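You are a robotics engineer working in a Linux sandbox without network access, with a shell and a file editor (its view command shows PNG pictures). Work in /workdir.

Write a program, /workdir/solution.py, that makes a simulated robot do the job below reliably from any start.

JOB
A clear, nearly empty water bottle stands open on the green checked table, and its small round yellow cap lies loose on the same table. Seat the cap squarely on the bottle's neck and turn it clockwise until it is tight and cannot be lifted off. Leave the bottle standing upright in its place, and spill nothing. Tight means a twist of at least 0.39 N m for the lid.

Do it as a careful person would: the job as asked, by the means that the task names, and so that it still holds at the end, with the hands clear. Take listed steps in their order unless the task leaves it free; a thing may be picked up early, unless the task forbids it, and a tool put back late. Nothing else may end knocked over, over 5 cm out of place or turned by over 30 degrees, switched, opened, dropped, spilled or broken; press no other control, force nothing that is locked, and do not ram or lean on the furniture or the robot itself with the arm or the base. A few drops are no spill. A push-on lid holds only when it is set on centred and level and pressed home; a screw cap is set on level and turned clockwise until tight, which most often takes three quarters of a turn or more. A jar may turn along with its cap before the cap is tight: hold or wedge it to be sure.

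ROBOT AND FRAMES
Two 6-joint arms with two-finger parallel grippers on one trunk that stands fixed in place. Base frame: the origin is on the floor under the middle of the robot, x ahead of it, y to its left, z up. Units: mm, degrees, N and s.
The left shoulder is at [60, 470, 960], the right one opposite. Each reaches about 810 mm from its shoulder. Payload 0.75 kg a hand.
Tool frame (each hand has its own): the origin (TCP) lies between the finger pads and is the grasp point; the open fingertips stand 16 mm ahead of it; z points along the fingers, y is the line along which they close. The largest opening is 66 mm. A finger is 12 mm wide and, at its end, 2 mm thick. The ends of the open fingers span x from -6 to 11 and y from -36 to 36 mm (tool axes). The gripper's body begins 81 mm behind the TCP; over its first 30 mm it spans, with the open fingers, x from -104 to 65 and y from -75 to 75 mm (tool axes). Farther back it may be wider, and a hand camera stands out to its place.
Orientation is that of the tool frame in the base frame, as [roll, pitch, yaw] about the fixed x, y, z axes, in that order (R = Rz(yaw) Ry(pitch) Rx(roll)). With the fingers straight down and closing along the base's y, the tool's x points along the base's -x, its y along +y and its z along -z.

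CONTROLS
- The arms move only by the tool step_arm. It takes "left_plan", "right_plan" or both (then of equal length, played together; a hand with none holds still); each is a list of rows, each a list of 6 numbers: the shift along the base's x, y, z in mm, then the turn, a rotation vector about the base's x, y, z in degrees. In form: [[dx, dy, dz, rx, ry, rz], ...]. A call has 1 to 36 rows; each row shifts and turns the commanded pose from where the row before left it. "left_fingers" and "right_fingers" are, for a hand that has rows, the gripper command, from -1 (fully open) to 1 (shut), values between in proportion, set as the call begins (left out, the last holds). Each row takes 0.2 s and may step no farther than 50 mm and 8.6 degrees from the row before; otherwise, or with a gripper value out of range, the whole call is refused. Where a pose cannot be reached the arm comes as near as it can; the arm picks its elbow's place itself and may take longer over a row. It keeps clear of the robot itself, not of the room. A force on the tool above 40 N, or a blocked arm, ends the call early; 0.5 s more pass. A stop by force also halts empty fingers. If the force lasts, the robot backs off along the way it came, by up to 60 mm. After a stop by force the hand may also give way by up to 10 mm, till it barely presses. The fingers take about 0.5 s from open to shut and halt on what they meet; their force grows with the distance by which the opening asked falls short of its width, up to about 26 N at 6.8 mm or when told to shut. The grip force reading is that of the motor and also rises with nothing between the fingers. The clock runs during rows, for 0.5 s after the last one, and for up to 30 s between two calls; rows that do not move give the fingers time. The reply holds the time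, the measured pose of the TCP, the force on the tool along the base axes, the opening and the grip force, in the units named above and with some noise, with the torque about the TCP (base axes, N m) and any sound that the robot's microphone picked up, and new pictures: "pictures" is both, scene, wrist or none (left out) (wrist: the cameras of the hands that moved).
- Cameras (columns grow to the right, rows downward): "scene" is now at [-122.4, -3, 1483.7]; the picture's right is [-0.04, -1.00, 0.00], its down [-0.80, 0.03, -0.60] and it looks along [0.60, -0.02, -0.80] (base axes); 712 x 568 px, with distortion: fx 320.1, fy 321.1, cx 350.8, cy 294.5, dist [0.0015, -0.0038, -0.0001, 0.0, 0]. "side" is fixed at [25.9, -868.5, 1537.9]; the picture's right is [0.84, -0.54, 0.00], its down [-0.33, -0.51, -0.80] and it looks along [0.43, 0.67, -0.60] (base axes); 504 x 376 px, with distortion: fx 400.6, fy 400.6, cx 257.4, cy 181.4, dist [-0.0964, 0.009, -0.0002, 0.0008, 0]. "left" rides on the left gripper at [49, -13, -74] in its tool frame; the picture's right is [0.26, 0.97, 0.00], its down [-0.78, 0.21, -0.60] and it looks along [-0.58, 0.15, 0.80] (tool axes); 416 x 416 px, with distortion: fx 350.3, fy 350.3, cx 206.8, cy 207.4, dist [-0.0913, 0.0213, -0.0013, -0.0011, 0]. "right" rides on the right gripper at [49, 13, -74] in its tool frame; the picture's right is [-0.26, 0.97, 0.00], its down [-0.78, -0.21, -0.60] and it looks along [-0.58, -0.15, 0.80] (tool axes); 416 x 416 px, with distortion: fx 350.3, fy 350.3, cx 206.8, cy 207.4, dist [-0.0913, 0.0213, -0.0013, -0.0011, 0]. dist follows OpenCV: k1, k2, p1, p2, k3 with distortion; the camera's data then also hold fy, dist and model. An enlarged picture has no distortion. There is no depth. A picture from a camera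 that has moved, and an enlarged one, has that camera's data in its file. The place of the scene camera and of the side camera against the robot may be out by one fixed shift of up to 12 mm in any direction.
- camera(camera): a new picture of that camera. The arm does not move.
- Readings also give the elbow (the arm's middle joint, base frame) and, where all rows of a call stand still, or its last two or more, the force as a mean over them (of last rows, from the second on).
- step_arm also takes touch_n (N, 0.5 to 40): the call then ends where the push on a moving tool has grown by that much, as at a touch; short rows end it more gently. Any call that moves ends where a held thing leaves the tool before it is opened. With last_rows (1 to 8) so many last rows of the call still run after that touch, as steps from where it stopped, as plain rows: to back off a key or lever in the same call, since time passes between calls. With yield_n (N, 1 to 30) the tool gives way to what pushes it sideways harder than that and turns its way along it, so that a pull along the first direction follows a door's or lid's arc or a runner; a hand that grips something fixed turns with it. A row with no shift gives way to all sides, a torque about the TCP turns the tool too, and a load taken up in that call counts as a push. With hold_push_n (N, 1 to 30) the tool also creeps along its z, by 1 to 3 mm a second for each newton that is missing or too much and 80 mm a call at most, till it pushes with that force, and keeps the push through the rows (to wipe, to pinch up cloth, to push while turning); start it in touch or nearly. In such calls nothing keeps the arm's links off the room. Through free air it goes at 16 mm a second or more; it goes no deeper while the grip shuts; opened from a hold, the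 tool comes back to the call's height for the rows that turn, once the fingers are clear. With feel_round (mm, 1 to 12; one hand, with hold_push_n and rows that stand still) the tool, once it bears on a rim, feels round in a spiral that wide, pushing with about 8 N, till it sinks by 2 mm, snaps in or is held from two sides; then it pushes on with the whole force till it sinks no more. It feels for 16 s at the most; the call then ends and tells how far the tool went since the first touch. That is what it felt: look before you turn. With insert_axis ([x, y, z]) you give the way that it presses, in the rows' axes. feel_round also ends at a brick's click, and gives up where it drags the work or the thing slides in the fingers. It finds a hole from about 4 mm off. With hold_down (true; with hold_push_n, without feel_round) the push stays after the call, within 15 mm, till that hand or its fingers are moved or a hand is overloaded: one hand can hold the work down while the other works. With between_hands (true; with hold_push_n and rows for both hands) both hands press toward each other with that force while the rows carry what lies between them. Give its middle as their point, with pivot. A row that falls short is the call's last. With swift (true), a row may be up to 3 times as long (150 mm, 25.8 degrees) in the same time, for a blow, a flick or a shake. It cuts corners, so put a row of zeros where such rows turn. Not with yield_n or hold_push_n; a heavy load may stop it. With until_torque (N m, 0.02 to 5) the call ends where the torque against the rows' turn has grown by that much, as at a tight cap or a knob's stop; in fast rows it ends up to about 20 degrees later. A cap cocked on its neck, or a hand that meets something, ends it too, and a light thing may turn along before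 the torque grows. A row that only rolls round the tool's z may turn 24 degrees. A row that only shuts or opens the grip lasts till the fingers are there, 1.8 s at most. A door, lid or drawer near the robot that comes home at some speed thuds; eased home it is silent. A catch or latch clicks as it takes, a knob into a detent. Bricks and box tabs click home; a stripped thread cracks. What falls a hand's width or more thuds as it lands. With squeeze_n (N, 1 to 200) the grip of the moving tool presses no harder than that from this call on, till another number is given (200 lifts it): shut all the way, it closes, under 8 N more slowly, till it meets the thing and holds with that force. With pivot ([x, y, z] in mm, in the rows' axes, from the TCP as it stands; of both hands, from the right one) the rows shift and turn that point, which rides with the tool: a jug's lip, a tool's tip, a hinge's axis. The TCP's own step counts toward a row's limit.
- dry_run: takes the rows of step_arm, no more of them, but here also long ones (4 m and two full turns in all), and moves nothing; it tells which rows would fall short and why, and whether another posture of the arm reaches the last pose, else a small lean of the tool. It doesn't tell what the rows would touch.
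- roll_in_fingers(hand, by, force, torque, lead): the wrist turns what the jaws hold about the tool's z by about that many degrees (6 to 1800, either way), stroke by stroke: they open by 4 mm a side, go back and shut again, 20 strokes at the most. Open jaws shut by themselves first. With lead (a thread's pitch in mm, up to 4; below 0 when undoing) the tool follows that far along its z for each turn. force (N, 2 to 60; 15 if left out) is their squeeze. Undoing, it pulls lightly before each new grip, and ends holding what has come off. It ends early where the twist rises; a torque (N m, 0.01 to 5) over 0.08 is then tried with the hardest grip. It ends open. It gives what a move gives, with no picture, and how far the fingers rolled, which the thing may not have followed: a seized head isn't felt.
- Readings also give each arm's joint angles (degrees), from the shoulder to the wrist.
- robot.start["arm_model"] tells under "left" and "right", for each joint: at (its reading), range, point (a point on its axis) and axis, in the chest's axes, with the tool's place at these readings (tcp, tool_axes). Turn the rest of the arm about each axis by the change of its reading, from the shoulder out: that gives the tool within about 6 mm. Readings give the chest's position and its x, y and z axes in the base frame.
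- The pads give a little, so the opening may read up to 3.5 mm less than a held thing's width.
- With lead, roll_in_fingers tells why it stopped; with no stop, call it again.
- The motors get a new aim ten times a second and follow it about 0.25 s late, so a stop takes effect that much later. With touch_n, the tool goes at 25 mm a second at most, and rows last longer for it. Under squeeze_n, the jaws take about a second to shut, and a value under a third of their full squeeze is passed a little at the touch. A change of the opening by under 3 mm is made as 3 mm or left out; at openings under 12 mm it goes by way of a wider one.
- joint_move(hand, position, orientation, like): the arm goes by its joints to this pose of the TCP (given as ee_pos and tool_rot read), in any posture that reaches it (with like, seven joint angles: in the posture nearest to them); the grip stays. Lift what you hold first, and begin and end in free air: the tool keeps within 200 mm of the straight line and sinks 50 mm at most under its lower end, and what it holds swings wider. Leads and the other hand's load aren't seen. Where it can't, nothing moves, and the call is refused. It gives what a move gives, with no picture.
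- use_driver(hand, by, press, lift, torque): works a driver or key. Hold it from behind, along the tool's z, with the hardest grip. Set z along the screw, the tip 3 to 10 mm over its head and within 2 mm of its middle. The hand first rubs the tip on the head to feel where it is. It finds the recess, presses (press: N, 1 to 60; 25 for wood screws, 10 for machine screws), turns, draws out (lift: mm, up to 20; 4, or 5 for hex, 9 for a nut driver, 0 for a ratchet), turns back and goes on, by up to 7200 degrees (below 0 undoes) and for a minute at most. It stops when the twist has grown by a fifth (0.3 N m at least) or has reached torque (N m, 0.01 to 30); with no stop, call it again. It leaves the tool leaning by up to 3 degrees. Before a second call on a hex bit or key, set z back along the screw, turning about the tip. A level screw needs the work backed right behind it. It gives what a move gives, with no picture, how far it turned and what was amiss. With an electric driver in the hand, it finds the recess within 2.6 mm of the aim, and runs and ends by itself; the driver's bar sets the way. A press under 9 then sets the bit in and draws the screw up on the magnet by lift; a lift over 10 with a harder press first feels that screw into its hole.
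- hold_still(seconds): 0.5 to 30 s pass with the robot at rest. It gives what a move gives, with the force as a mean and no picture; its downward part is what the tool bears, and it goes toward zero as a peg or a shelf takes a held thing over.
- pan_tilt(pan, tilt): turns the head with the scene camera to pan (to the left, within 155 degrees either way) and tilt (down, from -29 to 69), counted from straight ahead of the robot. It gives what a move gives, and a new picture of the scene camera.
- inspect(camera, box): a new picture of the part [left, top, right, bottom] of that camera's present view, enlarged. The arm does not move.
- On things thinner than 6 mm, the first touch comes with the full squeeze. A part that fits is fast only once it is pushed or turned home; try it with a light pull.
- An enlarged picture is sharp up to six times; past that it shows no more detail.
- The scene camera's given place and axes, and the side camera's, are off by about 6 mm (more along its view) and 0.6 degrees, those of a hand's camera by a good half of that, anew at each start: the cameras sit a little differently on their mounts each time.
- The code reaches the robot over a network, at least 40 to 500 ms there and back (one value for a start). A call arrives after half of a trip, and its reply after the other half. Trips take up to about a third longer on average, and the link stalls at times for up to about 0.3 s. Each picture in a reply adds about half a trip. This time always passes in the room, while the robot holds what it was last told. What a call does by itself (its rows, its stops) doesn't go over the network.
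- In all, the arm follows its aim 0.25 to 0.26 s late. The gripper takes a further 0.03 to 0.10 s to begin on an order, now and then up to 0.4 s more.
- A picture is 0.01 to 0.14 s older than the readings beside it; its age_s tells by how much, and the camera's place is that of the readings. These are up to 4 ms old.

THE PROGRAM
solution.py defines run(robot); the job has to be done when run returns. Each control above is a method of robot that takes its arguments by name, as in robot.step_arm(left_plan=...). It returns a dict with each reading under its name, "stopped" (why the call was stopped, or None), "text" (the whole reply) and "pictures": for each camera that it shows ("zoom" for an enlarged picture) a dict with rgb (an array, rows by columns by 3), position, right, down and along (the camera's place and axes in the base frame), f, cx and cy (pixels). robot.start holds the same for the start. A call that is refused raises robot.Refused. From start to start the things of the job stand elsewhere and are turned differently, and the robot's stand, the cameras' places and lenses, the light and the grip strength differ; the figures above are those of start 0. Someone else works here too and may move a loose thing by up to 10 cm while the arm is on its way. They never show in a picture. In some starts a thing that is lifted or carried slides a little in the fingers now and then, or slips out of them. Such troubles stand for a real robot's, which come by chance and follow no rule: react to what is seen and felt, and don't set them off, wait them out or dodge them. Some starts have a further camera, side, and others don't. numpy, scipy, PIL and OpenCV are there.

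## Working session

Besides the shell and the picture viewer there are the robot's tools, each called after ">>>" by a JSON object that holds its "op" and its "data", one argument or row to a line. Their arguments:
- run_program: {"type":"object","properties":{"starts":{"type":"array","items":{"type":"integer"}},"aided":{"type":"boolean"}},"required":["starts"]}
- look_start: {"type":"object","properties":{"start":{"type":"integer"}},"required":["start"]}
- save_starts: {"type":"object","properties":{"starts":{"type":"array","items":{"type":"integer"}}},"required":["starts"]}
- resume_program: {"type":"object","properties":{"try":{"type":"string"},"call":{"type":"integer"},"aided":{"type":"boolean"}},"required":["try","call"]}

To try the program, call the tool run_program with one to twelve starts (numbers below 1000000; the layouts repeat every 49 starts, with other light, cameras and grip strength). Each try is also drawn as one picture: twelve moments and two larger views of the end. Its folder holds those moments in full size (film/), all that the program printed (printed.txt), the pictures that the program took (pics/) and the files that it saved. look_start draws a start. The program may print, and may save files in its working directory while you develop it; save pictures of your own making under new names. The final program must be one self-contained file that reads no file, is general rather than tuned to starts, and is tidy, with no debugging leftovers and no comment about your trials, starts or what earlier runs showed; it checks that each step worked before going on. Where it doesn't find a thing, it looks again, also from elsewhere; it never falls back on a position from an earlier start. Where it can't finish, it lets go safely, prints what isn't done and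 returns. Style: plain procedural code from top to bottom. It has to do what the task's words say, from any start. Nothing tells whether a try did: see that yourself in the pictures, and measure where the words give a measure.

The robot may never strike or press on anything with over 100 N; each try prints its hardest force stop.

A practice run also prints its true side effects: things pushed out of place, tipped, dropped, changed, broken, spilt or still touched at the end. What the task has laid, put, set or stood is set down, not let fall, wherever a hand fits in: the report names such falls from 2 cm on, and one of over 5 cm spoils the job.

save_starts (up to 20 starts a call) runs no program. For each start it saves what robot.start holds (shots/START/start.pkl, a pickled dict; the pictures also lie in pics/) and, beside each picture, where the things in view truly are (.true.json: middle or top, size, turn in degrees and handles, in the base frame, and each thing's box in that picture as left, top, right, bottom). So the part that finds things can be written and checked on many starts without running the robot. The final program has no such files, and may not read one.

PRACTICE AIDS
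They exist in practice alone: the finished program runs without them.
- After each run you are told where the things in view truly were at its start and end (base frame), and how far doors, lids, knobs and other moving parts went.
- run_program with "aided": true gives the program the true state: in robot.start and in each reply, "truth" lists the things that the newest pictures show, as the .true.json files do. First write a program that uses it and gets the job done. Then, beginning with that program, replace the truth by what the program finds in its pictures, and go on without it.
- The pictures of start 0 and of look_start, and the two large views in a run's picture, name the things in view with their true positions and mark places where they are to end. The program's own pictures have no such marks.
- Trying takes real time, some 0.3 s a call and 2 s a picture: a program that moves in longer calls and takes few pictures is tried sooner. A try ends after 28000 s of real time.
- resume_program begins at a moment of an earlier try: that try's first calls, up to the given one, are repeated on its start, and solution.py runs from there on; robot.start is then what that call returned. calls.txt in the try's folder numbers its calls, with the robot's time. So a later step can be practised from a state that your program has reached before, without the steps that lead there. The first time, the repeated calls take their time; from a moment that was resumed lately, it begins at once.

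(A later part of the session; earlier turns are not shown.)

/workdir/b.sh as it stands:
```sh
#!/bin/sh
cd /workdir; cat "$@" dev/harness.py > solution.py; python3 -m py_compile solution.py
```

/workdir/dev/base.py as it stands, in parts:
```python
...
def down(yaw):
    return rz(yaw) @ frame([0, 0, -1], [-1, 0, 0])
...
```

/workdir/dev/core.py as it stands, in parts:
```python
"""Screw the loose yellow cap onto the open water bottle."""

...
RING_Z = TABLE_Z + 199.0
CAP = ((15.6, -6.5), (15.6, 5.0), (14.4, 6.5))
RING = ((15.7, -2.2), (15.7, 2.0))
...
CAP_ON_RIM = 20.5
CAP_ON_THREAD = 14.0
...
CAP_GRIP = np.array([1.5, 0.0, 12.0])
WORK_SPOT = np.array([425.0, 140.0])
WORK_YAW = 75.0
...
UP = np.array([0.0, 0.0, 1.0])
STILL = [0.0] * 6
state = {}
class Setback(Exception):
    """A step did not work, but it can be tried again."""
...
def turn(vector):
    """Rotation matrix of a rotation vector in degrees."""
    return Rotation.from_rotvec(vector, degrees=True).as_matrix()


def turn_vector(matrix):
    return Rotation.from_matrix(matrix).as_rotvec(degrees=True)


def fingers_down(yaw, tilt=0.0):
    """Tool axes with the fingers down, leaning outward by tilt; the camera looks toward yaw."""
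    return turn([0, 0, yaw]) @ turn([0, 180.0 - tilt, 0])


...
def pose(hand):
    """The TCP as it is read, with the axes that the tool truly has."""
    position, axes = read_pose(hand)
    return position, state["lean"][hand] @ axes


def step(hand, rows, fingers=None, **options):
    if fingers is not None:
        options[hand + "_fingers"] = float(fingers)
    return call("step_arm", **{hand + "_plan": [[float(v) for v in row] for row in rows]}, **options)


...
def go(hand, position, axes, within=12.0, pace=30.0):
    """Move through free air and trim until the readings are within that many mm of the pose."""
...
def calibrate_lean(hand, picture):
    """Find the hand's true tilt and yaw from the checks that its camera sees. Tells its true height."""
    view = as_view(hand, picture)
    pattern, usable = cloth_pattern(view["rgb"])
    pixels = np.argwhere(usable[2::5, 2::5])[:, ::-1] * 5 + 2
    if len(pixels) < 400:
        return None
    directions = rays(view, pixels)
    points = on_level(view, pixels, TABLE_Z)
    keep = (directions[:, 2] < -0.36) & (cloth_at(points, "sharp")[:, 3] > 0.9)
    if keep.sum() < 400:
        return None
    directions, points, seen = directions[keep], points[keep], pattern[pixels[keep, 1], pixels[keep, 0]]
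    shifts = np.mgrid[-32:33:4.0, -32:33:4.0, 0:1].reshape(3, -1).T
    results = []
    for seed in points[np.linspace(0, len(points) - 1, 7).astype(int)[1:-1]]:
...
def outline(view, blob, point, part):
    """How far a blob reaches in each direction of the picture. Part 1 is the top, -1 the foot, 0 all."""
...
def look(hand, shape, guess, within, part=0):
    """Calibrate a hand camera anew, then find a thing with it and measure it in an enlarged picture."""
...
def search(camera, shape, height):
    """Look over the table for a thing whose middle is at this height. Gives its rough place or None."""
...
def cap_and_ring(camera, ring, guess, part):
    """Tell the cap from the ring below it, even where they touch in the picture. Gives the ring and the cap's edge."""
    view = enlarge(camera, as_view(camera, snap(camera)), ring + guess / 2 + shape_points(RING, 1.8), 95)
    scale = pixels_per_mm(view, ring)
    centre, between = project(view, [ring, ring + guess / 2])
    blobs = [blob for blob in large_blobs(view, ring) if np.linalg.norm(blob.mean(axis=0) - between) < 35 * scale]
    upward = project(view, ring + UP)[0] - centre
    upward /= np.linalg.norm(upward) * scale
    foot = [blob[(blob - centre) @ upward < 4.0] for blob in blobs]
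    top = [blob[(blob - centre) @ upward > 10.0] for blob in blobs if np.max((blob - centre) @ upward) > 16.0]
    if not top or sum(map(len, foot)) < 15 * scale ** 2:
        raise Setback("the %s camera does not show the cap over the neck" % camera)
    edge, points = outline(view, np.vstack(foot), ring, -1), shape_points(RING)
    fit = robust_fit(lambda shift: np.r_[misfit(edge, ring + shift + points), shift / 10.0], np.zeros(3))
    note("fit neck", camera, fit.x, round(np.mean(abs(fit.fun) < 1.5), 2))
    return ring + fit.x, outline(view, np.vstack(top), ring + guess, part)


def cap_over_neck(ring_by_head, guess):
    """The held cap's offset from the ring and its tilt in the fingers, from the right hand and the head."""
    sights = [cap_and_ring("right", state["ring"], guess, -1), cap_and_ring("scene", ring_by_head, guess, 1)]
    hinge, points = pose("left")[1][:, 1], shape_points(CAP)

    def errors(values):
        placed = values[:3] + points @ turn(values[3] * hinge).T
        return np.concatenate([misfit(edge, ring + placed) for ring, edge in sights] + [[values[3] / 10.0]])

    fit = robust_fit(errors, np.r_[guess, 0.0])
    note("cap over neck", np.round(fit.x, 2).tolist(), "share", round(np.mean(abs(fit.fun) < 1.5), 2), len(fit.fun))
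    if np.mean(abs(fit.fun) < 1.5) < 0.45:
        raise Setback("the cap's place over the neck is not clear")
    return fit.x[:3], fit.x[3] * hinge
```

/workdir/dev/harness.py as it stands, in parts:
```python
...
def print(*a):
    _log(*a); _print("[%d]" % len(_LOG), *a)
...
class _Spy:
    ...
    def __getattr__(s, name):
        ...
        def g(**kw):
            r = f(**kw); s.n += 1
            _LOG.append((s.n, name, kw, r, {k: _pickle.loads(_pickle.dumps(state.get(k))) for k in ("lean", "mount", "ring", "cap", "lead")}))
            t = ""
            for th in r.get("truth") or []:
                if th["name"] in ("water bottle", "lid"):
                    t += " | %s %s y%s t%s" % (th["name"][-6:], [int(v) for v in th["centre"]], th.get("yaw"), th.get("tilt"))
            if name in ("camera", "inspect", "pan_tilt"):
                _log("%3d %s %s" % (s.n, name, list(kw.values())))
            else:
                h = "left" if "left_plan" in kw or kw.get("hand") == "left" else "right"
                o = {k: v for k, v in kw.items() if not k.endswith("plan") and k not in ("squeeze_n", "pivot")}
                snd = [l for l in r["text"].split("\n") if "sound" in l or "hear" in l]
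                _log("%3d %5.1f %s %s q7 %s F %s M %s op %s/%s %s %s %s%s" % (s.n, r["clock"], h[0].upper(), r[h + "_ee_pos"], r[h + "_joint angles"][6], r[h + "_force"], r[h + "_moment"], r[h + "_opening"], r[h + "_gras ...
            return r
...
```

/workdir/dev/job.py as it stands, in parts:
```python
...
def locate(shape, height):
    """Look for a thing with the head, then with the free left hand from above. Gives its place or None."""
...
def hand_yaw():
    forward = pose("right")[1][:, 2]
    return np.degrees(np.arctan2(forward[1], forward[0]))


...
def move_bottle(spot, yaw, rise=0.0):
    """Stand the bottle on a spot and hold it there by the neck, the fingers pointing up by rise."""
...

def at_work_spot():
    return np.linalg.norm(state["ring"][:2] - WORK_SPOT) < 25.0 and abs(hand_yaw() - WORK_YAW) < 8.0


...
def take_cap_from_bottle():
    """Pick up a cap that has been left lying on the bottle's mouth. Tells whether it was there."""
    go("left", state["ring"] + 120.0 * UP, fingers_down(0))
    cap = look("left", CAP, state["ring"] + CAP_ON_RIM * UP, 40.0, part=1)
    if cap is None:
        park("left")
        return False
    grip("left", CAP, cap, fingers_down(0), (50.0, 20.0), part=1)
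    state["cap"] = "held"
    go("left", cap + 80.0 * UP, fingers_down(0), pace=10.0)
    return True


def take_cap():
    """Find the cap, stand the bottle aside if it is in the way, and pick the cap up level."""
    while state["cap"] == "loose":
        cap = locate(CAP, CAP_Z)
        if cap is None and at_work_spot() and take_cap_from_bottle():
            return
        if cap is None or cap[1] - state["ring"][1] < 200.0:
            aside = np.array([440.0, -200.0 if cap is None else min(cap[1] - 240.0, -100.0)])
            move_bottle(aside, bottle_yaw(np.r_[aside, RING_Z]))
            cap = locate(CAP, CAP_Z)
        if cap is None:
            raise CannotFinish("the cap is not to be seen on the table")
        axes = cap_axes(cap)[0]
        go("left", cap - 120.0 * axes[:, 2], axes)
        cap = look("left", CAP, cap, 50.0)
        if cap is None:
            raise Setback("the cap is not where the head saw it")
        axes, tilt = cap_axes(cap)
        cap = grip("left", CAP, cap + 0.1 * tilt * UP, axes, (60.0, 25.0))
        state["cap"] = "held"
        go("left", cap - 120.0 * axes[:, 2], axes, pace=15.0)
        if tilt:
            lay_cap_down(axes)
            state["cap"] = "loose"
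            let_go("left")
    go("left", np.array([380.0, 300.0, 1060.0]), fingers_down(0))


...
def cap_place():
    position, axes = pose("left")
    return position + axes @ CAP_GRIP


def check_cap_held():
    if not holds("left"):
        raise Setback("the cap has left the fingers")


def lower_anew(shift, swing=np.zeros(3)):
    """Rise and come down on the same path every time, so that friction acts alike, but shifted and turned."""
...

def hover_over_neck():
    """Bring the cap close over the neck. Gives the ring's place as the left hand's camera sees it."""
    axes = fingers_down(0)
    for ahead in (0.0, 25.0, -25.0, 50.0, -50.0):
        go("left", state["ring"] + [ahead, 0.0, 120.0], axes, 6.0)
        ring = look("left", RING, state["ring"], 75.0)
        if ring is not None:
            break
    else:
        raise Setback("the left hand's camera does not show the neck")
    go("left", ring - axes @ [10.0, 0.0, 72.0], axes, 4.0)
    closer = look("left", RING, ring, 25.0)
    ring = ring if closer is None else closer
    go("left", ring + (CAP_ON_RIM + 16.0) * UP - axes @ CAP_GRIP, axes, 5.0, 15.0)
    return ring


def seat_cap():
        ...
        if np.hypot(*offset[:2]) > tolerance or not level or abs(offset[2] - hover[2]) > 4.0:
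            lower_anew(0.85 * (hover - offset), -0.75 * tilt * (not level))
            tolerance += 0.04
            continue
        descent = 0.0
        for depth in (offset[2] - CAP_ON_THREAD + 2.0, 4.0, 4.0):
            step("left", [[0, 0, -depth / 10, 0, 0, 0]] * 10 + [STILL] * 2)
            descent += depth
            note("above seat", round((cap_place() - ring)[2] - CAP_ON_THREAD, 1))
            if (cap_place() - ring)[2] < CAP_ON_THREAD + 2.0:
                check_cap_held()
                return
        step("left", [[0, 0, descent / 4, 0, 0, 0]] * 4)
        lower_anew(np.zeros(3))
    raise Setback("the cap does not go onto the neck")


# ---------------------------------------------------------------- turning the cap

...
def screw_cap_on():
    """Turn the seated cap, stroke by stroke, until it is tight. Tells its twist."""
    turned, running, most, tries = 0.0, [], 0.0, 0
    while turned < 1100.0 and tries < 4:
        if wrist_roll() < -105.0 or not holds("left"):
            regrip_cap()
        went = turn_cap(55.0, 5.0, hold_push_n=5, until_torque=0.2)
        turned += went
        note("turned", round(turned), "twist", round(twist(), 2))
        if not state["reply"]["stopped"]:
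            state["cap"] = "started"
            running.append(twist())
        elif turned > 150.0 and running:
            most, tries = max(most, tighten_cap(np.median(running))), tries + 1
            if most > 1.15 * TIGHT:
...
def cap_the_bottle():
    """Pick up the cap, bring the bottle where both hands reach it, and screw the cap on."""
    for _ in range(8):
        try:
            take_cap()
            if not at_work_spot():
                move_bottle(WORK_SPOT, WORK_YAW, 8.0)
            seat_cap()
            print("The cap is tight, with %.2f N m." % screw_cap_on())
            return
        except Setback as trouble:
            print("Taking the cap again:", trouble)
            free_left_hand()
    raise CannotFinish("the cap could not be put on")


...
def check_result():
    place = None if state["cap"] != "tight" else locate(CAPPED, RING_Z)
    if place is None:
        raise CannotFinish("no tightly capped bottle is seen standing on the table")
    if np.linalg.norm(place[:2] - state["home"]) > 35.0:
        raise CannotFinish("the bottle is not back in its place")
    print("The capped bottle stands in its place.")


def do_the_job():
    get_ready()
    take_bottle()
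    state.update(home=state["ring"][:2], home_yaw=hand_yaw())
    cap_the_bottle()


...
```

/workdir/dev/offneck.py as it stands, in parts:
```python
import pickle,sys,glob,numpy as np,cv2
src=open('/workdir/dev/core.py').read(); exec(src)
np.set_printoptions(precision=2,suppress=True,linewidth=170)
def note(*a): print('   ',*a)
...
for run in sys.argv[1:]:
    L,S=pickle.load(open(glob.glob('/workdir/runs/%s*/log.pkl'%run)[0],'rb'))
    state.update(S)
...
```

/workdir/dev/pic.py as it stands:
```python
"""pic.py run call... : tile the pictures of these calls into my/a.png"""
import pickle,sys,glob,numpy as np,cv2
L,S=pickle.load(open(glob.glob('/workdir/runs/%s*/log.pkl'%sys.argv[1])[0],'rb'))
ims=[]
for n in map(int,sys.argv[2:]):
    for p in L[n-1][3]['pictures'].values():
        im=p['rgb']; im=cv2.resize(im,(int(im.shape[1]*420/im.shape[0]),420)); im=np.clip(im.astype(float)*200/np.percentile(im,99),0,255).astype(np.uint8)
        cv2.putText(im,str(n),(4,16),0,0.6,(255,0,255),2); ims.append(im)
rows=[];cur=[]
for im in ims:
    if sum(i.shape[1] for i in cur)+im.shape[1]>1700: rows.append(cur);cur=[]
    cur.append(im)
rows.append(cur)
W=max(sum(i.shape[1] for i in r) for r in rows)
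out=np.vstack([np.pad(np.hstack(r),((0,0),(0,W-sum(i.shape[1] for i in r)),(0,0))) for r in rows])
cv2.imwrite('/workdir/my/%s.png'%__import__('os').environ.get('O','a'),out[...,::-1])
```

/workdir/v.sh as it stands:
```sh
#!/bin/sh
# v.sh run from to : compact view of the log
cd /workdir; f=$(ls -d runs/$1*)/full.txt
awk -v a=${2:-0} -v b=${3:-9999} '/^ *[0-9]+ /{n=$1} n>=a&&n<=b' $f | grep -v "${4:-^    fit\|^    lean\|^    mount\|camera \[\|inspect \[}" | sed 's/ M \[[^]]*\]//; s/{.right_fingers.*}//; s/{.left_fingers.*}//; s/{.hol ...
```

View /workdir/my/a.png

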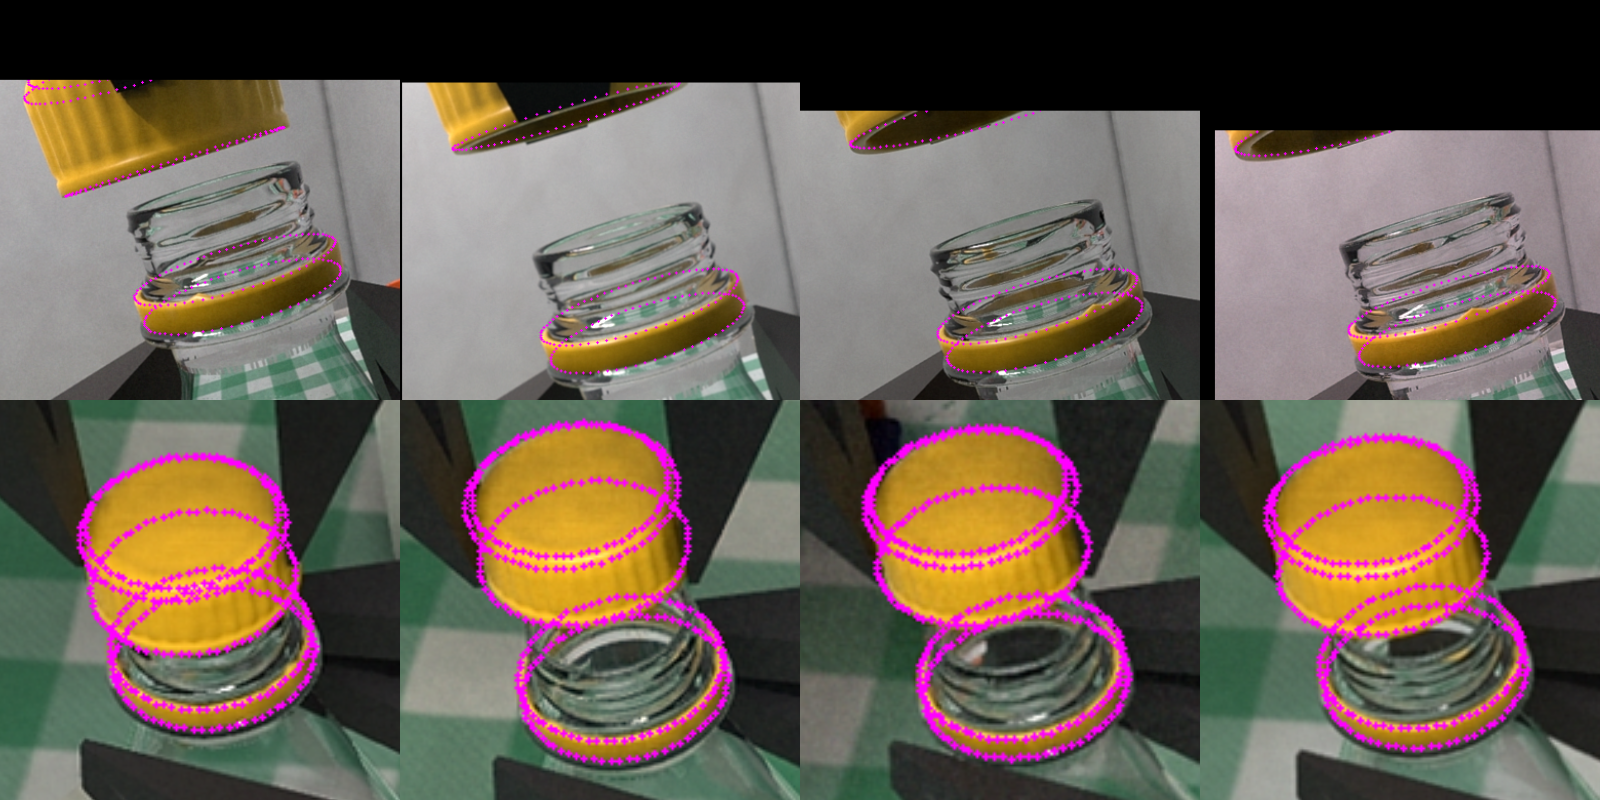

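```bash
cd /workdir && python3 - <<'E'
c=open('dev/core.py').read()
c=c.replace('''    """Tell the cap from the ring below it, even where they touch in the picture. Gives the ring and the cap's edge."""''','''    """Tell the cap from the ring below it, even where they touch. Gives the ring and the cap's edge, or None."""''')
c=c.replace('''        raise Setback("the %s camera does not show the cap over the neck" % camera)
    edge, points''','''        return None
    edge, points''')
c=c.replace('''    return ring + fit.x, outline(view, np.vstack(top), ring + guess, part)
''','''    edge = outline(view, np.vstack(top), ring + guess, part)
    return (ring + fit.x, edge) if len(edge["reach"]) >= 15 else None
''')
c=c.replace('''    """The held cap's offset from the ring and its tilt in the fingers, from the right hand and the head."""
    sights = [cap_and_ring("right", state["ring"], guess, -1), cap_and_ring("scene", ring_by_head, guess, 1)]
''','''    """The held cap's offset from the ring and its tilt, from the right hand and the head, or None."""
    sights = [cap_and_ring("right", state["ring"], guess, -1), cap_and_ring("scene", ring_by_head, guess, 1)]
    if None in sights:
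        return None
''')
c=c.replace('''    if np.mean(abs(fit.fun) < 1.5) < 0.45:
        raise Setback("the cap's place over the neck is not clear")
    return fit.x[:3], fit.x[3] * hinge
''','''    return (fit.x[:3], fit.x[3] * hinge) if np.mean(abs(fit.fun) < 1.5) > 0.45 else None
''')
open('dev/core.py','w').write(c)

j=open('dev/job.py').read()
a=j.index('def hover_over_neck('); b=j.index('# ---------------------------------------------------------------- turning')
j=j[:a]+'''def hover_over_neck(ring_by_head):
    """Look past the held cap at the neck and bring the cap over it. Gives the ring as the left hand sees it."""
    axes = fingers_down(0)
    for vantage in ((-29, -84, 170), (0, -55, 150), (-50, -110, 170), (10, -100, 150), (-30, -50, 150)):
        go("left", ring_by_head - axes @ vantage, axes, 8.0)
        ring = look("left", RING, ring_by_head, 75.0)
        if ring is not None:
            break
    else:
        raise Setback("the left hand's camera does not show the neck")
    go("left", ring - axes @ [0.0, -45.0, 75.0], axes, 6.0)
    closer = look("left", RING, ring, 30.0)
    ring = ring if closer is None else closer
    go("left", ring + (CAP_ON_RIM + 18.0) * UP - axes @ CAP_GRIP, axes, 6.0, 10.0)
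    return ring


def press_cap_on(ring):
    """Lower the cap straight down. If the rim stops it short of the thread, lift it again and tell so."""
    descent = 0.0
    for depth in ((cap_place() - ring)[2] - CAP_ON_THREAD + 2.0, 4.0, 4.0):
        step("left", [[0, 0, -depth / 10, 0, 0, 0]] * 10 + [STILL] * 2)
        descent += depth
        note("above seat", round((cap_place() - ring)[2] - CAP_ON_THREAD, 1))
        check_cap_held()
        if (cap_place() - ring)[2] < CAP_ON_THREAD + 2.0:
            return True
    step("left", [[0, 0, descent / 4, 0, 0, 0]] * 4)
    lower_anew(np.zeros(3))
    return False


def seat_cap():
    """Centre and level the cap over the rim by sight, and lower it until it rests on the thread."""
    check_cap_held()
    ring_by_head = locate(RING, RING_Z)
    if ring_by_head is None:
        raise Setback("the head does not see the neck")
    ring = hover_over_neck(ring_by_head)
    hover, tolerance, unseen = (CAP_ON_RIM + 4.5) * UP, 0.6, 0
    for above in (4.0, 1.0):
        lower_anew(ring + hover + above * UP - cap_place())
    for _ in range(20):
        check_cap_held()
        sight = cap_over_neck(ring_by_head, cap_place() - ring)
        if sight is None:
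            unseen += 1
            if unseen > 4:
                raise Setback("the cameras do not show the cap over the neck")
            lower_anew(-3.0 * UP)
            continue
        offset, tilt = sight
        ring = cap_place() - offset
        if abs(turn_vector(turn(-tilt) @ pose("left")[1] @ fingers_down(0).T)[1]) > 10.0:
            raise Setback("the cap sits askew in the fingers")
        level = np.linalg.norm(tilt) < 3.0
        if np.hypot(*offset[:2]) > tolerance or not level or abs(offset[2] - hover[2]) > 3.0:
            lower_anew(0.85 * (hover - offset), -0.75 * tilt * (not level))
            tolerance += 0.04
        elif press_cap_on(ring):
            return
    raise Setback("the cap does not go onto the neck")


'''+j[b:]
j=j.replace('''def at_work_spot():
    return np.linalg.norm(state["ring"][:2] - WORK_SPOT) < 25.0 and''','''def at_work_spot():
    return np.linalg.norm(state["ring"][:2] - WORK_SPOT - state["skew"]) < 25.0 and''')
j=j.replace('move_bottle(WORK_SPOT, WORK_YAW, 8.0)','move_bottle(WORK_SPOT + state["skew"], WORK_YAW, 8.0)')
j=j.replace('''    state.update(home=state["ring"][:2], home_yaw=hand_yaw())
''','''    # The right arm reads places a little off from where the head sees them: that is its skew.
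    by_head = locate(RING, RING_Z)
    skew = np.zeros(2) if by_head is None else (state["ring"] - by_head)[:2]
    state.update(home=state["ring"][:2], home_yaw=hand_yaw(), skew=skew)
''')
j=j.replace('''np.linalg.norm(place[:2] - state["home"]) > 35.0''','''np.linalg.norm(place[:2] + state["skew"] - state["home"]) > 35.0''')
j=j.replace('''        if cap is None or cap[1] - state["ring"][1] < 200.0:
            aside = np.array([440.0, -200.0 if cap is None else min(cap[1] - 240.0, -100.0)])
            move_bottle(aside,''','''        if cap is None or cap[1] - state["ring"][1] + state["skew"][1] < 200.0:
            aside = np.array([440.0, -200.0 if cap is None else min(cap[1] - 240.0, -100.0)]) + state["skew"]
            move_bottle(aside,''')
j=j.replace('''    go("left", state["ring"] + 120.0 * UP, fingers_down(0))
    cap = look("left", CAP, state["ring"] + CAP_ON_RIM * UP, 40.0, part=1)
''','''    mouth = state["ring"] + np.r_[-state["skew"], CAP_ON_RIM]
    go("left", mouth + [-25.0, 0.0, 90.0], fingers_down(0))
    cap = look("left", CAP, mouth, 45.0, part=1)
''')
open('dev/job.py','w').write(j)
E
./b.sh dev/core.py dev/job.py
cat > dev/sum.py <<'E'
"""sum.py run : one compact summary per start"""
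import pickle,sys,glob,re,numpy as np
for d in sorted(sum([glob.glob('/workdir/runs/%s*'%a) for a in sys.argv[1:]],[])):
    try: T=open(d+'/full.txt').read().split('\n'); L,S=pickle.load(open(d+'/log.pkl','rb'))
    except Exception as e: print(d,e); continue
    s=''
    for l in T:
        l=l.strip()
        if l.startswith('cap over neck'):
            v=[float(x) for x in re.findall(r'-?\d+\.?\d*',l)]; s+=' (%.1f,%.1f,%.0f,t%.0f,s%.1f)'%tuple(v[:5])
        elif l.startswith('above seat'): s+=' S'+l.split()[-1]
        elif l.startswith('turned'): s+=' T'+l.split()[1]
        elif l.startswith('twist'): s+=' '+l.split()[-1].replace('0.','.')
        elif l.startswith('pull'): s+=' P'+l.split()[-1]
    tilt=0;high=0;stops=[]
    for n,name,kw,r,st in L:
        for t in r.get('truth') or []:
            if t['name']=='water bottle': tilt=max(tilt,t['tilt']); high=max(high,t['centre'][2]-856)
        if r.get('stopped') and 'until_torque' not in kw: stops.append('%d:%s'%(n,r['stopped'][:70]))
        snd=[l for l in (r.get('text') or '').split('\n') if re.search('sound|heard|microphone',l)]
        if snd: stops.append('%d:%s'%(n,snd[0][:60]))
    g=[max(r.get(h+'_grasp_force',0) for _,_,_,r,_ in L) for h in ('left','right')]
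    print(d.split('/')[-1],'grip',g,'skew',np.round(S.get('skew',0)),'tilt',tilt,'lift',high,stops or '','\n  ',s)
E
```

```text
(no output)
```

>>> {"op": "run_program", "data": {
  "starts": [2,8,17,30,40,48],
  "aided": true
}}

```text
start 2: the program ran to its end; ended at 885 s after 656 calls; force stops 2, the hardest at 49 N; side effects: none; picture: runs/027_start2/film.png
truly, at the start (base frame, mm): water bottle middle [504.0, -99.0, 856.0], turned 92.0 degrees; lid middle [500.0, 50.0, 756.0], turned -90.0 degrees
truly, at the end (base frame, mm): water bottle middle [504.0, -96.0, 856.0], turned 89.0 degrees; lid middle [504.0, -96.0, 960.0], turned 147.0 degrees
truly, parts that move: pen button slides from 0 (shut) to 5 (open) mm: -0 at the start, -0 to -0 on the way, -0 at the end; printer power button slides from 0 (shut) to 2 (open) mm: -0 at the start, -0 to -0 on the way, -0 at the end; printer test button slides from 0 (shut) to 2 (open) mm: -0 at the start, -0 to -0 on the way, -0 at the end; printer feed button slides from 0 (shut) to 2 (open) mm: -0 at the start, -0 to -0 on the way, -0 at the end; printer lid turns from 0 (shut) to 112 (open) degrees: 0.3 at the start, 0.3 to 0.3 on the way, 0.3 at the end; lid release button slides from 0 (shut) to 3 (open) mm: -0 at the start, -0 to -0 on the way, -0 at the end; dispenser roller turns from 0 (shut) to 360 (open) degrees: 0 at the start, 0 to 0 on the way, 0 at the end; dispenser roller turns from 0 (shut) to 360 (open) degrees: 0 at the start, 0 to 0 on the way, 0 at the end
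[21] Taking the bottle again: the thing before the right hand is not where it was
[39] Taking the bottle again: the thing before the right hand is not where it was
[134] Taking the cap again: the left hand does not find the table
[216] Taking the cap again: the cap sits askew in the fingers
[274] Taking the cap again: the cap sits askew in the fingers
[333] Taking the cap again: the cap sits askew in the fingers
[391] Taking the cap again: the cap sits askew in the fingers
[402] Laying the cap down: the left hand does not find the table
[448] Taking the cap again: the cap sits askew in the fingers
[611] The cap is tight, with 0.56 N m.
[656] The capped bottle stands in its place.

start 8: the program ran to its end; ended at 81 s after 53 calls; force stops 0; side effects: none; picture: runs/027_start8/film.png
truly, at the start (base frame, mm): water bottle middle [415.0, 55.0, 856.0], turned -92.0 degrees; lid middle [400.0, 150.0, 756.0], turned -90.0 degrees; pen button middle [487.0, -67.0, 755.0], slid to -0.0 (shut 0.0, open 5.0); ballpoint pen middle [554.0, -48.0, 755.0], turned -73.0 degrees
truly, at the end (base frame, mm): water bottle middle [415.0, 55.0, 856.0], turned -92.0 degrees; notebook leaf middle [604.0, -322.0, 750.0], its own corners [[511.0, -257.0, 750.0], [511.0, -387.0, 750.0], [696.0, -387.0, 752.0], [696.0, -257.0, 752.0]], 100% lying open; packing tape roll middle [594.0, 421.0, 776.0], turned -34.0 degrees; packing tape roll middle [577.0, 552.0, 776.0], turned -38.0 degrees; tape dispenser middle [627.0, 404.0, 783.0], turned -34.0 degrees; tape dispenser middle [609.0, 533.0, 783.0], turned -38.0 degrees; lid middle [400.0, 150.0, 756.0], turned -90.0 degrees; dispenser roller middle [638.0, 488.0, 780.0], turned to 0.0 degrees (shut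 0.0, open 360.0)
truly, parts that move: pen button slides from 0 (shut) to 5 (open) mm: -0 at the start, -0 to -0 on the way, -0 at the end; printer power button slides from 0 (shut) to 2 (open) mm: -0 at the start, -0 to -0 on the way, -0 at the end; printer test button slides from 0 (shut) to 2 (open) mm: -0 at the start, -0 to -0 on the way, -0 at the end; printer feed button slides from 0 (shut) to 2 (open) mm: -0 at the start, -0 to -0 on the way, -0 at the end; lid release button slides from 0 (shut) to 3 (open) mm: -0 at the start, -0 to -0 on the way, -0 at the end; printer lid turns from 0 (shut) to 112 (open) degrees: 0.3 at the start, 0.3 to 0.3 on the way, 0.3 at the end; dispenser roller turns from 0 (shut) to 360 (open) degrees: 0 at the start, 0 to 0 on the way, 0 at the end
[12] Taking the bottle again: the bottle is not where the head saw it
[23] Taking the bottle again: the bottle is not where the head saw it
[34] Taking the bottle again: the bottle is not where the head saw it
[45] Taking the bottle again: the bottle is not where the head saw it
[49] Not done: the bottle could not be gripped
[53] Not done: no tightly capped bottle is seen standing on the table

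start 17: the program ran to its end; ended at 392 s after 242 calls; force stops 0; side effects: none; picture: runs/027_start17/film.png
truly, at the start (base frame, mm): water bottle middle [492.0, -184.0, 856.0], turned -54.0 degrees; lid middle [450.0, 100.0, 756.0], turned -90.0 degrees
truly, at the end (base frame, mm): water bottle middle [492.0, -169.0, 856.0], turned -54.0 degrees; lid middle [492.0, -169.0, 960.0], turned 36.0 degrees; notebook leaf middle [654.0, -371.0, 750.0], its own corners [[562.0, -307.0, 750.0], [562.0, -437.0, 750.0], [746.0, -436.0, 752.0], [746.0, -306.0, 752.0]], 100% lying open
truly, parts that move: pen button slides from 0 (shut) to 5 (open) mm: -0 at the start, -0 to -0 on the way, -0 at the end; printer power button slides from 0 (shut) to 2 (open) mm: -0 at the start, -0 to -0 on the way, -0 at the end; printer test button slides from 0 (shut) to 2 (open) mm: -0 at the start, -0 to -0 on the way, -0 at the end; printer feed button slides from 0 (shut) to 2 (open) mm: -0 at the start, -0 to -0 on the way, -0 at the end; printer lid turns from 0 (shut) to 112 (open) degrees: 0.3 at the start, 0.3 to 0.3 on the way, 0.3 at the end; lid release button slides from 0 (shut) to 3 (open) mm: -0 at the start, -0 to -0 on the way, -0 at the end; dispenser roller turns from 0 (shut) to 360 (open) degrees: 0 at the start, 0 to 0 on the way, 0 at the end; dispenser roller turns from 0 (shut) to 360 (open) degrees: 0 at the start, 0 to 0 on the way, 0 at the end
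[146] The cap is tight, with 0.56 N m.
[188] Carrying the bottle again: the bottle does not stand between the fingers
[199] Taking the bottle again: the bottle is not where the head saw it
[210] Taking the bottle again: the bottle is not where the head saw it
[221] Taking the bottle again: the bottle is not where the head saw it
[232] Taking the bottle again: the bottle is not where the head saw it
[236] Not done: the bottle could not be gripped
[242] The capped bottle stands in its place.

start 30: the program ran to its end; ended at 436 s after 292 calls; force stops 1, the hardest at 40 N; side effects: none; picture: runs/027_start30/film.png
truly, at the start (base frame, mm): water bottle middle [412.0, -72.0, 856.0], turned -145.0 degrees; lid middle [500.0, 50.0, 756.0], turned -90.0 degrees
truly, at the end (base frame, mm): water bottle middle [413.0, -72.0, 856.0], turned -147.0 degrees; lid middle [413.0, -72.0, 960.0], turned 72.0 degrees; pen button middle [587.0, -167.0, 755.0], slid to -0.0 (shut 0.0, open 5.0)
truly, parts that move: pen button slides from 0 (shut) to 5 (open) mm: -0 at the start, -0 to -0 on the way, -0 at the end; printer power button slides from 0 (shut) to 2 (open) mm: -0 at the start, -0 to -0 on the way, -0 at the end; printer test button slides from 0 (shut) to 2 (open) mm: -0 at the start, -0 to -0 on the way, -0 at the end; printer feed button slides from 0 (shut) to 2 (open) mm: -0 at the start, -0 to -0 on the way, -0 at the end; printer lid turns from 0 (shut) to 112 (open) degrees: 0.3 at the start, 0.3 to 0.3 on the way, 0.3 at the end; lid release button slides from 0 (shut) to 3 (open) mm: -0 at the start, -0 to -0 on the way, -0 at the end; dispenser roller turns from 0 (shut) to 360 (open) degrees: 0 at the start,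 0 to 0 on the way, 0 at the end; dispenser roller turns from 0 (shut) to 360 (open) degrees: 0 at the start, 0 to 0 on the way, 0 at the end
[96] Taking the cap again: the left hand does not find the table
[250] The cap is tight, with 0.54 N m.
[292] The capped bottle stands in its place.

start 40: the program ran to its end; ended at 83 s after 53 calls; force stops 0; side effects: none; picture: runs/027_start40/film.png
truly, at the start (base frame, mm): water bottle middle [559.0, 98.0, 856.0], turned -135.0 degrees; lid middle [450.0, 150.0, 756.0], turned -90.0 degrees; pen button middle [537.0, -67.0, 755.0], slid to -0.0 (shut 0.0, open 5.0); ballpoint pen middle [604.0, -48.0, 755.0], turned -73.0 degrees
truly, at the end (base frame, mm): water bottle middle [559.0, 98.0, 856.0], turned -135.0 degrees; notebook leaf middle [654.0, -321.0, 750.0], its own corners [[562.0, -257.0, 750.0], [562.0, -387.0, 750.0], [746.0, -386.0, 752.0], [746.0, -256.0, 752.0]], 100% lying open; packing tape roll middle [644.0, 421.0, 776.0], turned -34.0 degrees
truly, parts that move: pen button slides from 0 (shut) to 5 (open) mm: -0 at the start, -0 to -0 on the way, -0 at the end; printer power button slides from 0 (shut) to 2 (open) mm: -0 at the start, -0 to -0 on the way, -0 at the end; printer test button slides from 0 (shut) to 2 (open) mm: -0 at the start, -0 to -0 on the way, -0 at the end; printer feed button slides from 0 (shut) to 2 (open) mm: -0 at the start, -0 to -0 on the way, -0 at the end; lid release button slides from 0 (shut) to 3 (open) mm: -0 at the start, -0 to -0 on the way, -0 at the end; printer lid turns from 0 (shut) to 112 (open) degrees: 0.3 at the start, 0.3 to 0.3 on the way, 0.3 at the end
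[12] Taking the bottle again: the bottle is not where the head saw it
[23] Taking the bottle again: the bottle is not where the head saw it
[34] Taking the bottle again: the bottle is not where the head saw it
[45] Taking the bottle again: the bottle is not where the head saw it
[49] Not done: the bottle could not be gripped
[53] Not done: no tightly capped bottle is seen standing on the table

start 48: the program ran to its end; ended at 329 s after 223 calls; force stops 0; side effects: none; picture: runs/027_start48/film.png
truly, at the start (base frame, mm): water bottle middle [364.0, -197.0, 856.0], turned 128.0 degrees; lid middle [400.0, 50.0, 756.0], turned -90.0 degrees; pen button middle [487.0, -167.0, 755.0], slid to -0.0 (shut 0.0, open 5.0); ballpoint pen middle [554.0, -148.0, 755.0], turned -73.0 degrees; notebook leaf middle [604.0, -422.0, 750.0], its own corners [[511.0, -357.0, 750.0], [511.0, -487.0, 750.0], [696.0, -487.0, 752.0], [696.0, -357.0, 752.0]], 100% lying open; printer power button middle [655.0, -74.0, 796.0], slid to -0.0 (shut 0.0, open 2.0); full paper roll middle [618.0, 83.0, 778.0], turned 60.0 degrees; printer test button middle [651.0, -55.0, 796.0], slid to -0.0 (shut 0.0, open 2.0); printer feed button middle [648.0, -37.0, 796.0], slid to -0.0 (shut 0.0, open 2.0)
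truly, at the end (base frame, mm): water bottle middle [348.0, -192.0, 856.0], turned 129.0 degrees; lid middle [348.0, -192.0, 960.0], turned 61.0 degrees; notebook leaf middle [604.0, -422.0, 750.0], its own corners [[511.0, -357.0, 750.0], [511.0, -487.0, 750.0], [696.0, -487.0, 752.0], [696.0, -357.0, 752.0]], 100% lying open; packing tape roll middle [577.0, 452.0, 776.0], turned -38.0 degrees; tape dispenser middle [609.0, 433.0, 783.0], turned -38.0 degrees; pen button middle [487.0, -167.0, 755.0], slid to -0.0 (shut 0.0, open 5.0); packing tape roll middle [594.0, 321.0, 776.0], turned -34.0 degrees; ballpoint pen middle [554.0, -148.0, 755.0], turned -73.0 degrees; dispenser roller middle [638.0, 388.0, 780.0], turned to 0.0 degrees (shut 0.0, open 360.0); tape dispenser middle [627.0, 304.0, 783.0], turned -34.0 degrees
truly, parts that move: pen button slides from 0 (shut) to 5 (open) mm: -0 at the start, -0 to -0 on the way, -0 at the end; printer power button slides from 0 (shut) to 2 (open) mm: -0 at the start, -0 to -0 on the way, -0 at the end; printer test button slides from 0 (shut) to 2 (open) mm: -0 at the start, -0 to -0 on the way, -0 at the end; printer feed button slides from 0 (shut) to 2 (open) mm: -0 at the start, -0 to -0 on the way, -0 at the end; printer lid turns from 0 (shut) to 112 (open) degrees: 0.3 at the start, 0.3 to 0.3 on the way, 0.3 at the end; lid release button slides from 0 (shut) to 3 (open) mm: -0 at the start, -0 to -0 on the way, -0 at the end; dispenser roller turns from 0 (shut) to 360 (open) degrees: 0 at the start, 0 to 0 on the way, 0 at the end; dispenser roller turns from 0 (shut) to 360 (open) degrees: 0 at the start, 0 to 0 on the way, 0 at the end
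[174] The cap is tight, with 0.60 N m.
[223] The capped bottle stands in its place.
```

```bash
cd /workdir && python3 dev/sum.py 027; ./v.sh 027_start8 6 12 "^    mount"; ./v.sh 027_start40 9 12 "^    mount"; ./v.sh 027_start17 186 199 "^    mount\|camera \[\|inspect \["; ./v.sh 027_start2 16 21 "^    mount"; cat > t.sh <<'E'
#!/bin/sh
# t.sh "run n n" "run n" ... : tile pictures from several runs in one row/column
cd /workdir; i=0; F=""
for a in "$@"; do i=$((i+1)); O=t$i python3 dev/pic.py $a; F="$F my/t$i.png"; done
python3 - $F <<'P'
import cv2,sys,numpy as np
ims=[cv2.imread(f) for f in sys.argv[1:]]
rows=[];cur=[]
for im in ims:
    if cur and (sum(i.shape[1] for i in cur)+im.shape[1]>1700 or im.shape[0]!=cur[0].shape[0]): rows.append(np.hstack(cur));cur=[]
    cur.append(im)
rows.append(np.hstack(cur)); W=max(r.shape[1] for r in rows)
cv2.imwrite('my/a.png',np.vstack([np.pad(r,((0,0),(0,W-r.shape[1]),(0,0))) for r in rows]))
P
E
chmod +x t.sh; ./t.sh "027_start8 12" "027_start40 12" "027_start17 188 199" "027_start2 21"
```

```text
027_start17 grip [31.7, 31.9] skew [ 2. -2.] tilt 4 lift 25.0  
    (-2.8,1.9,28,t1,s0.7) (-0.2,0.7,28,t1,s0.7) (-0.4,0.3,23,t1,s0.7) S0.4 T55 T110 T165 T220 T271 -.03 .39 .44 .4 .44 .43 .51 .6 P0.1
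027_start2 grip [27.7, 28.0] skew [-9. 13.] tilt 2 lift 31.0 ['134:stopped in row 3 (left hand): the force on the tool passed its limit a', '402:stopped in row 4 (left hand): the force on the tool passed its limit a'] 
    (-9.4,-0.1,42,t-81,s0.5) (-12.1,-1.1,40,t-86,s0.5) (-13.2,-1.7,43,t-94,s0.5) (-11.6,-1.4,40,t-84,s0.5) (-13.6,-0.7,41,t-85,s0.5) (-1.1,4.5,31,t2,s0.6) (-0.6,-1.6,26,t-0,s0.8) (0.2,-1.6,25,t-0,s0.8) (-0.0,1.1,26,t-0,s0.8) (0.7,-0.4,23,t-0,s0.8) (-0.6,1.1,26,t-0,s0.8) (1.2,-1.1,25,t-0,s0.8) (-1.4,0.4,24,t0,s0.8) (0.3,0.1,27,t0,s0.8) S6.8 S7.0 S7.0 (0.4,0.4,27,t0,s0.8) S6.7 S6.7 S6.8 (0.3,0.5,25,t1,s0.8) S6.4 S6.5 S6.6 (0.2,0.9,24,t1,s0.8) S0.3 T55 T110 T165 T220 T255 -.05 .45 .49 .46 .4 .4 .52 .55 .53 .58 P-0.2
027_start30 grip [33.6, 34.0] skew [ -2. -14.] tilt 3 lift 35.0 ['96:stopped in row 4 (left hand): the force on the tool passed its limit a'] 
    (-1.4,2.1,30,t-1,s0.8) (-0.9,1.1,24,t-1,s0.7) (0.2,-0.3,25,t-0,s0.7) S6.2 S6.3 S6.3 (0.9,-0.9,25,t-0,s0.7) (-0.7,1.0,25,t-0,s0.7) (0.5,-0.1,25,t-1,s0.7) S1.3 T55 T110 T165 T220 T257 -.02 .47 .48 .54 .54 .47 .44 .38 .49 P-0.2
027_start40 grip [0.2, 0.2] skew 0 tilt 0 lift 0  
   
027_start48 grip [31.5, 31.7] skew [-7.  2.] tilt 6 lift 36.0  
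    (-1.8,3.1,32,t-2,s0.4) (-1.7,1.9,28,t0,s0.6) (-0.5,-0.6,25,t0,s0.7) (0.5,3.7,27,t-1,s0.4) (0.4,2.2,22,t-0,s0.7) (1.2,-1.4,26,t-0,s0.6) (0.1,-0.3,25,t-0,s0.6) S-0.1 T56 T111 T165 T221 T255 .09 .44 .52 .55 .65 P3.0
027_start8 grip [0.3, 0.2] skew 0 tilt 0 lift 0  
   
 6 pan_tilt [0,48]
 7 camera ['scene']
 8 inspect ['scene',[184,176,517,441]]
 9 inspect ['scene',[268,225,387,320]]
 fit ring 369 0.66 [701.3 81.4 696.2] 0.66
 fit ring 961 0.32 [427.4 54.1 947.3] 1.0
 10 17.1 R [385.6,-90.7,1078.7] q7 42.6 F [-8.8,-9.3,-0.3] op 65.9/0.1 | bottle [415,55,856] y-92 t0 | lid [400,150,756] y-90 t0
 11 18.8 R [386.2,-90.8,990.6] q7 26.5 F [4.1,0.1,4.1] op 65.9/0.0 | bottle [415,55,856] y-92 t0 | lid [400,150,756] y-90 t0
 12 camera ['right']
 lean right [0.8 0.8 0.9 0.8 0.9] [-3. 0.2 1.4] [-6.7 8.2 -3.2] 3069
 fit ring 253 0.37 [615. 222.9 865.4] 0.37
 fit ring 764 0.25 [ 410.2 -82.2 1014.4] 0.51
Taking the bottle again: the bottle is not where the head saw it
 9 inspect ['scene',[253,198,372,293]]
 fit ring 705 0.37 [566.9 108.2 951. ] 1.0
 10 17.2 R [494.0,-20.3,1074.7] q7 33.4 F [-11.5,-12.3,-0.2] op 65.9/0.1 | bottle [559,98,856] y-135 t0 | lid [450,150,756] y-90 t0
 11 18.8 R [495.7,-23.0,985.7] q7 21.2 F [3.6,2.3,6.1] op 65.9/0.1 | bottle [559,98,856] y-135 t0 | lid [450,150,756] y-90 t0
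 12 camera ['right']
 lean right [0.8 0.8 0.8 0.8 0.8] [-2.2 -1.1 -1.9] [ 1.3 4.6 -1.3] 3036
 fit ring 855 0.24 [ 498.2 -9.9 1010.7] 0.41
Taking the bottle again: the bottle is not where the head saw it
186 309.6 R [497.3,-191.3,956.8] q7 32.8 F [-4.0,0.3,5.8] op 29.2/31.0 | bottle [493,-177,858] y-54 t4 | lid [494,-184,961] y36 t4
187 311.7 R [497.3,-192.5,951.9] q7 32.4 F [-4.3,-1.7,4.0] op 66.0/0.2 | bottle [492,-169,856] y-54 t0 | lid [492,-169,960] y36 t0
 lean right [0.8 0.8 0.8 0.8 0.8] [-0.4 1.9 0.9] [-2.9 4.7 -7.2] 3219
 fit capped 8580 0.94 [ 496.6 -169.3 951.9] 0.81
Carrying the bottle again: the bottle does not stand between the fingers
189 314.3 R [497.4,-192.6,951.5] q7 32.4 F [-3.5,-1.5,4.3] op 66.0/0.0 | bottle [492,-169,856] y-54 t0 | lid [492,-169,960] y36 t0
190 316.8 R [472.5,-280.1,946.1] q7 30.4 F [12.6,1.5,-9.5] op 66.0/0.0 | bottle [492,-169,856] y-54 t0 | lid [492,-169,960] y36 t0
191 319.1 R [479.2,-279.4,1079.1] q7 53.5 F [1.3,-0.6,-8.9] op 66.0/0.1 | bottle [492,-169,856] y-54 t0 | lid [492,-169,960] y36 t0
192 321.3 R [420.3,-403.5,1107.4] q7 57.1 F [13.5,-3.0,-4.1] op 66.0/0.0 | bottle [492,-169,856] y-54 t0 | lid [492,-169,960] y36 t0
193 pan_tilt [0,48]
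 fit capped 7085 0.99 [ 510.5 -173.8 934. ] 1.0
197 326.6 R [455.1,-312.5,1079.5] q7 51.7 F [-6.6,-0.2,0.0] op 66.0/0.0 | bottle [492,-169,856] y-54 t0 | lid [492,-169,960] y36 t0
198 328.7 R [452.7,-313.5,990.7] q7 35.2 F [1.5,1.4,6.3] op 66.0/0.1 | bottle [492,-169,856] y-54 t0 | lid [492,-169,960] y36 t0
 lean right [0. 0.8 0.8 0.8 0.8] [-0.4 2.2 0.8] [-2.2 3.5 -5.7] 3248
 fit capped 1974 0.79 [ 489.8 -191.8 963.2] 0.47
Taking the bottle again: the bottle is not where the head saw it
 16 23.2 R [485.8,-184.4,923.0] q7 30.4 F [-3.0,-0.2,-6.3] op 66.0/0.0 | bottle [504,-99,856] y92 t0 | lid [500,50,756] y-90 t0
 17 24.4 R [487.1,-185.3,928.1] q7 30.9 F [-3.0,0.4,-7.9] op 66.0/0.1 | bottle [504,-99,856] y92 t0 | lid [500,50,756] y-90 t0
 18 camera ['right']
 lean right [0.8 0.8 0.8 0.8 0.8] [-0.9 -2. 2.8] [ 4.1 -16. 6.1] 3444
 fit ring 808 0.67 [509.5 -99.2 947.9] 1.0
 19 inspect ['right',[139,0,240,100]]
 fit ring 13705 0.58 [ 509.1 -102.9 948.4] 0.95
 in hand [20.2 -0.5 85.4]
 20 27.0 R [498.5,-141.5,930.3] q7 32.1 F [-10.3,-5.9,5.3] op 66.0/0.1 | bottle [504,-99,856] y92 t0 | lid [500,50,756] y-90 t0
 21 camera ['right']
 lean right [0.8 0.7 0.8 0.8 0.8] [-0.9 -2.3 2.6] [ 6.7 38.3 4.8] 3361
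 fit ring 1662 0.55 [ 508.3 -127.1 955.4] 0.78
Taking the bottle again: the thing before the right hand is not where it was
```

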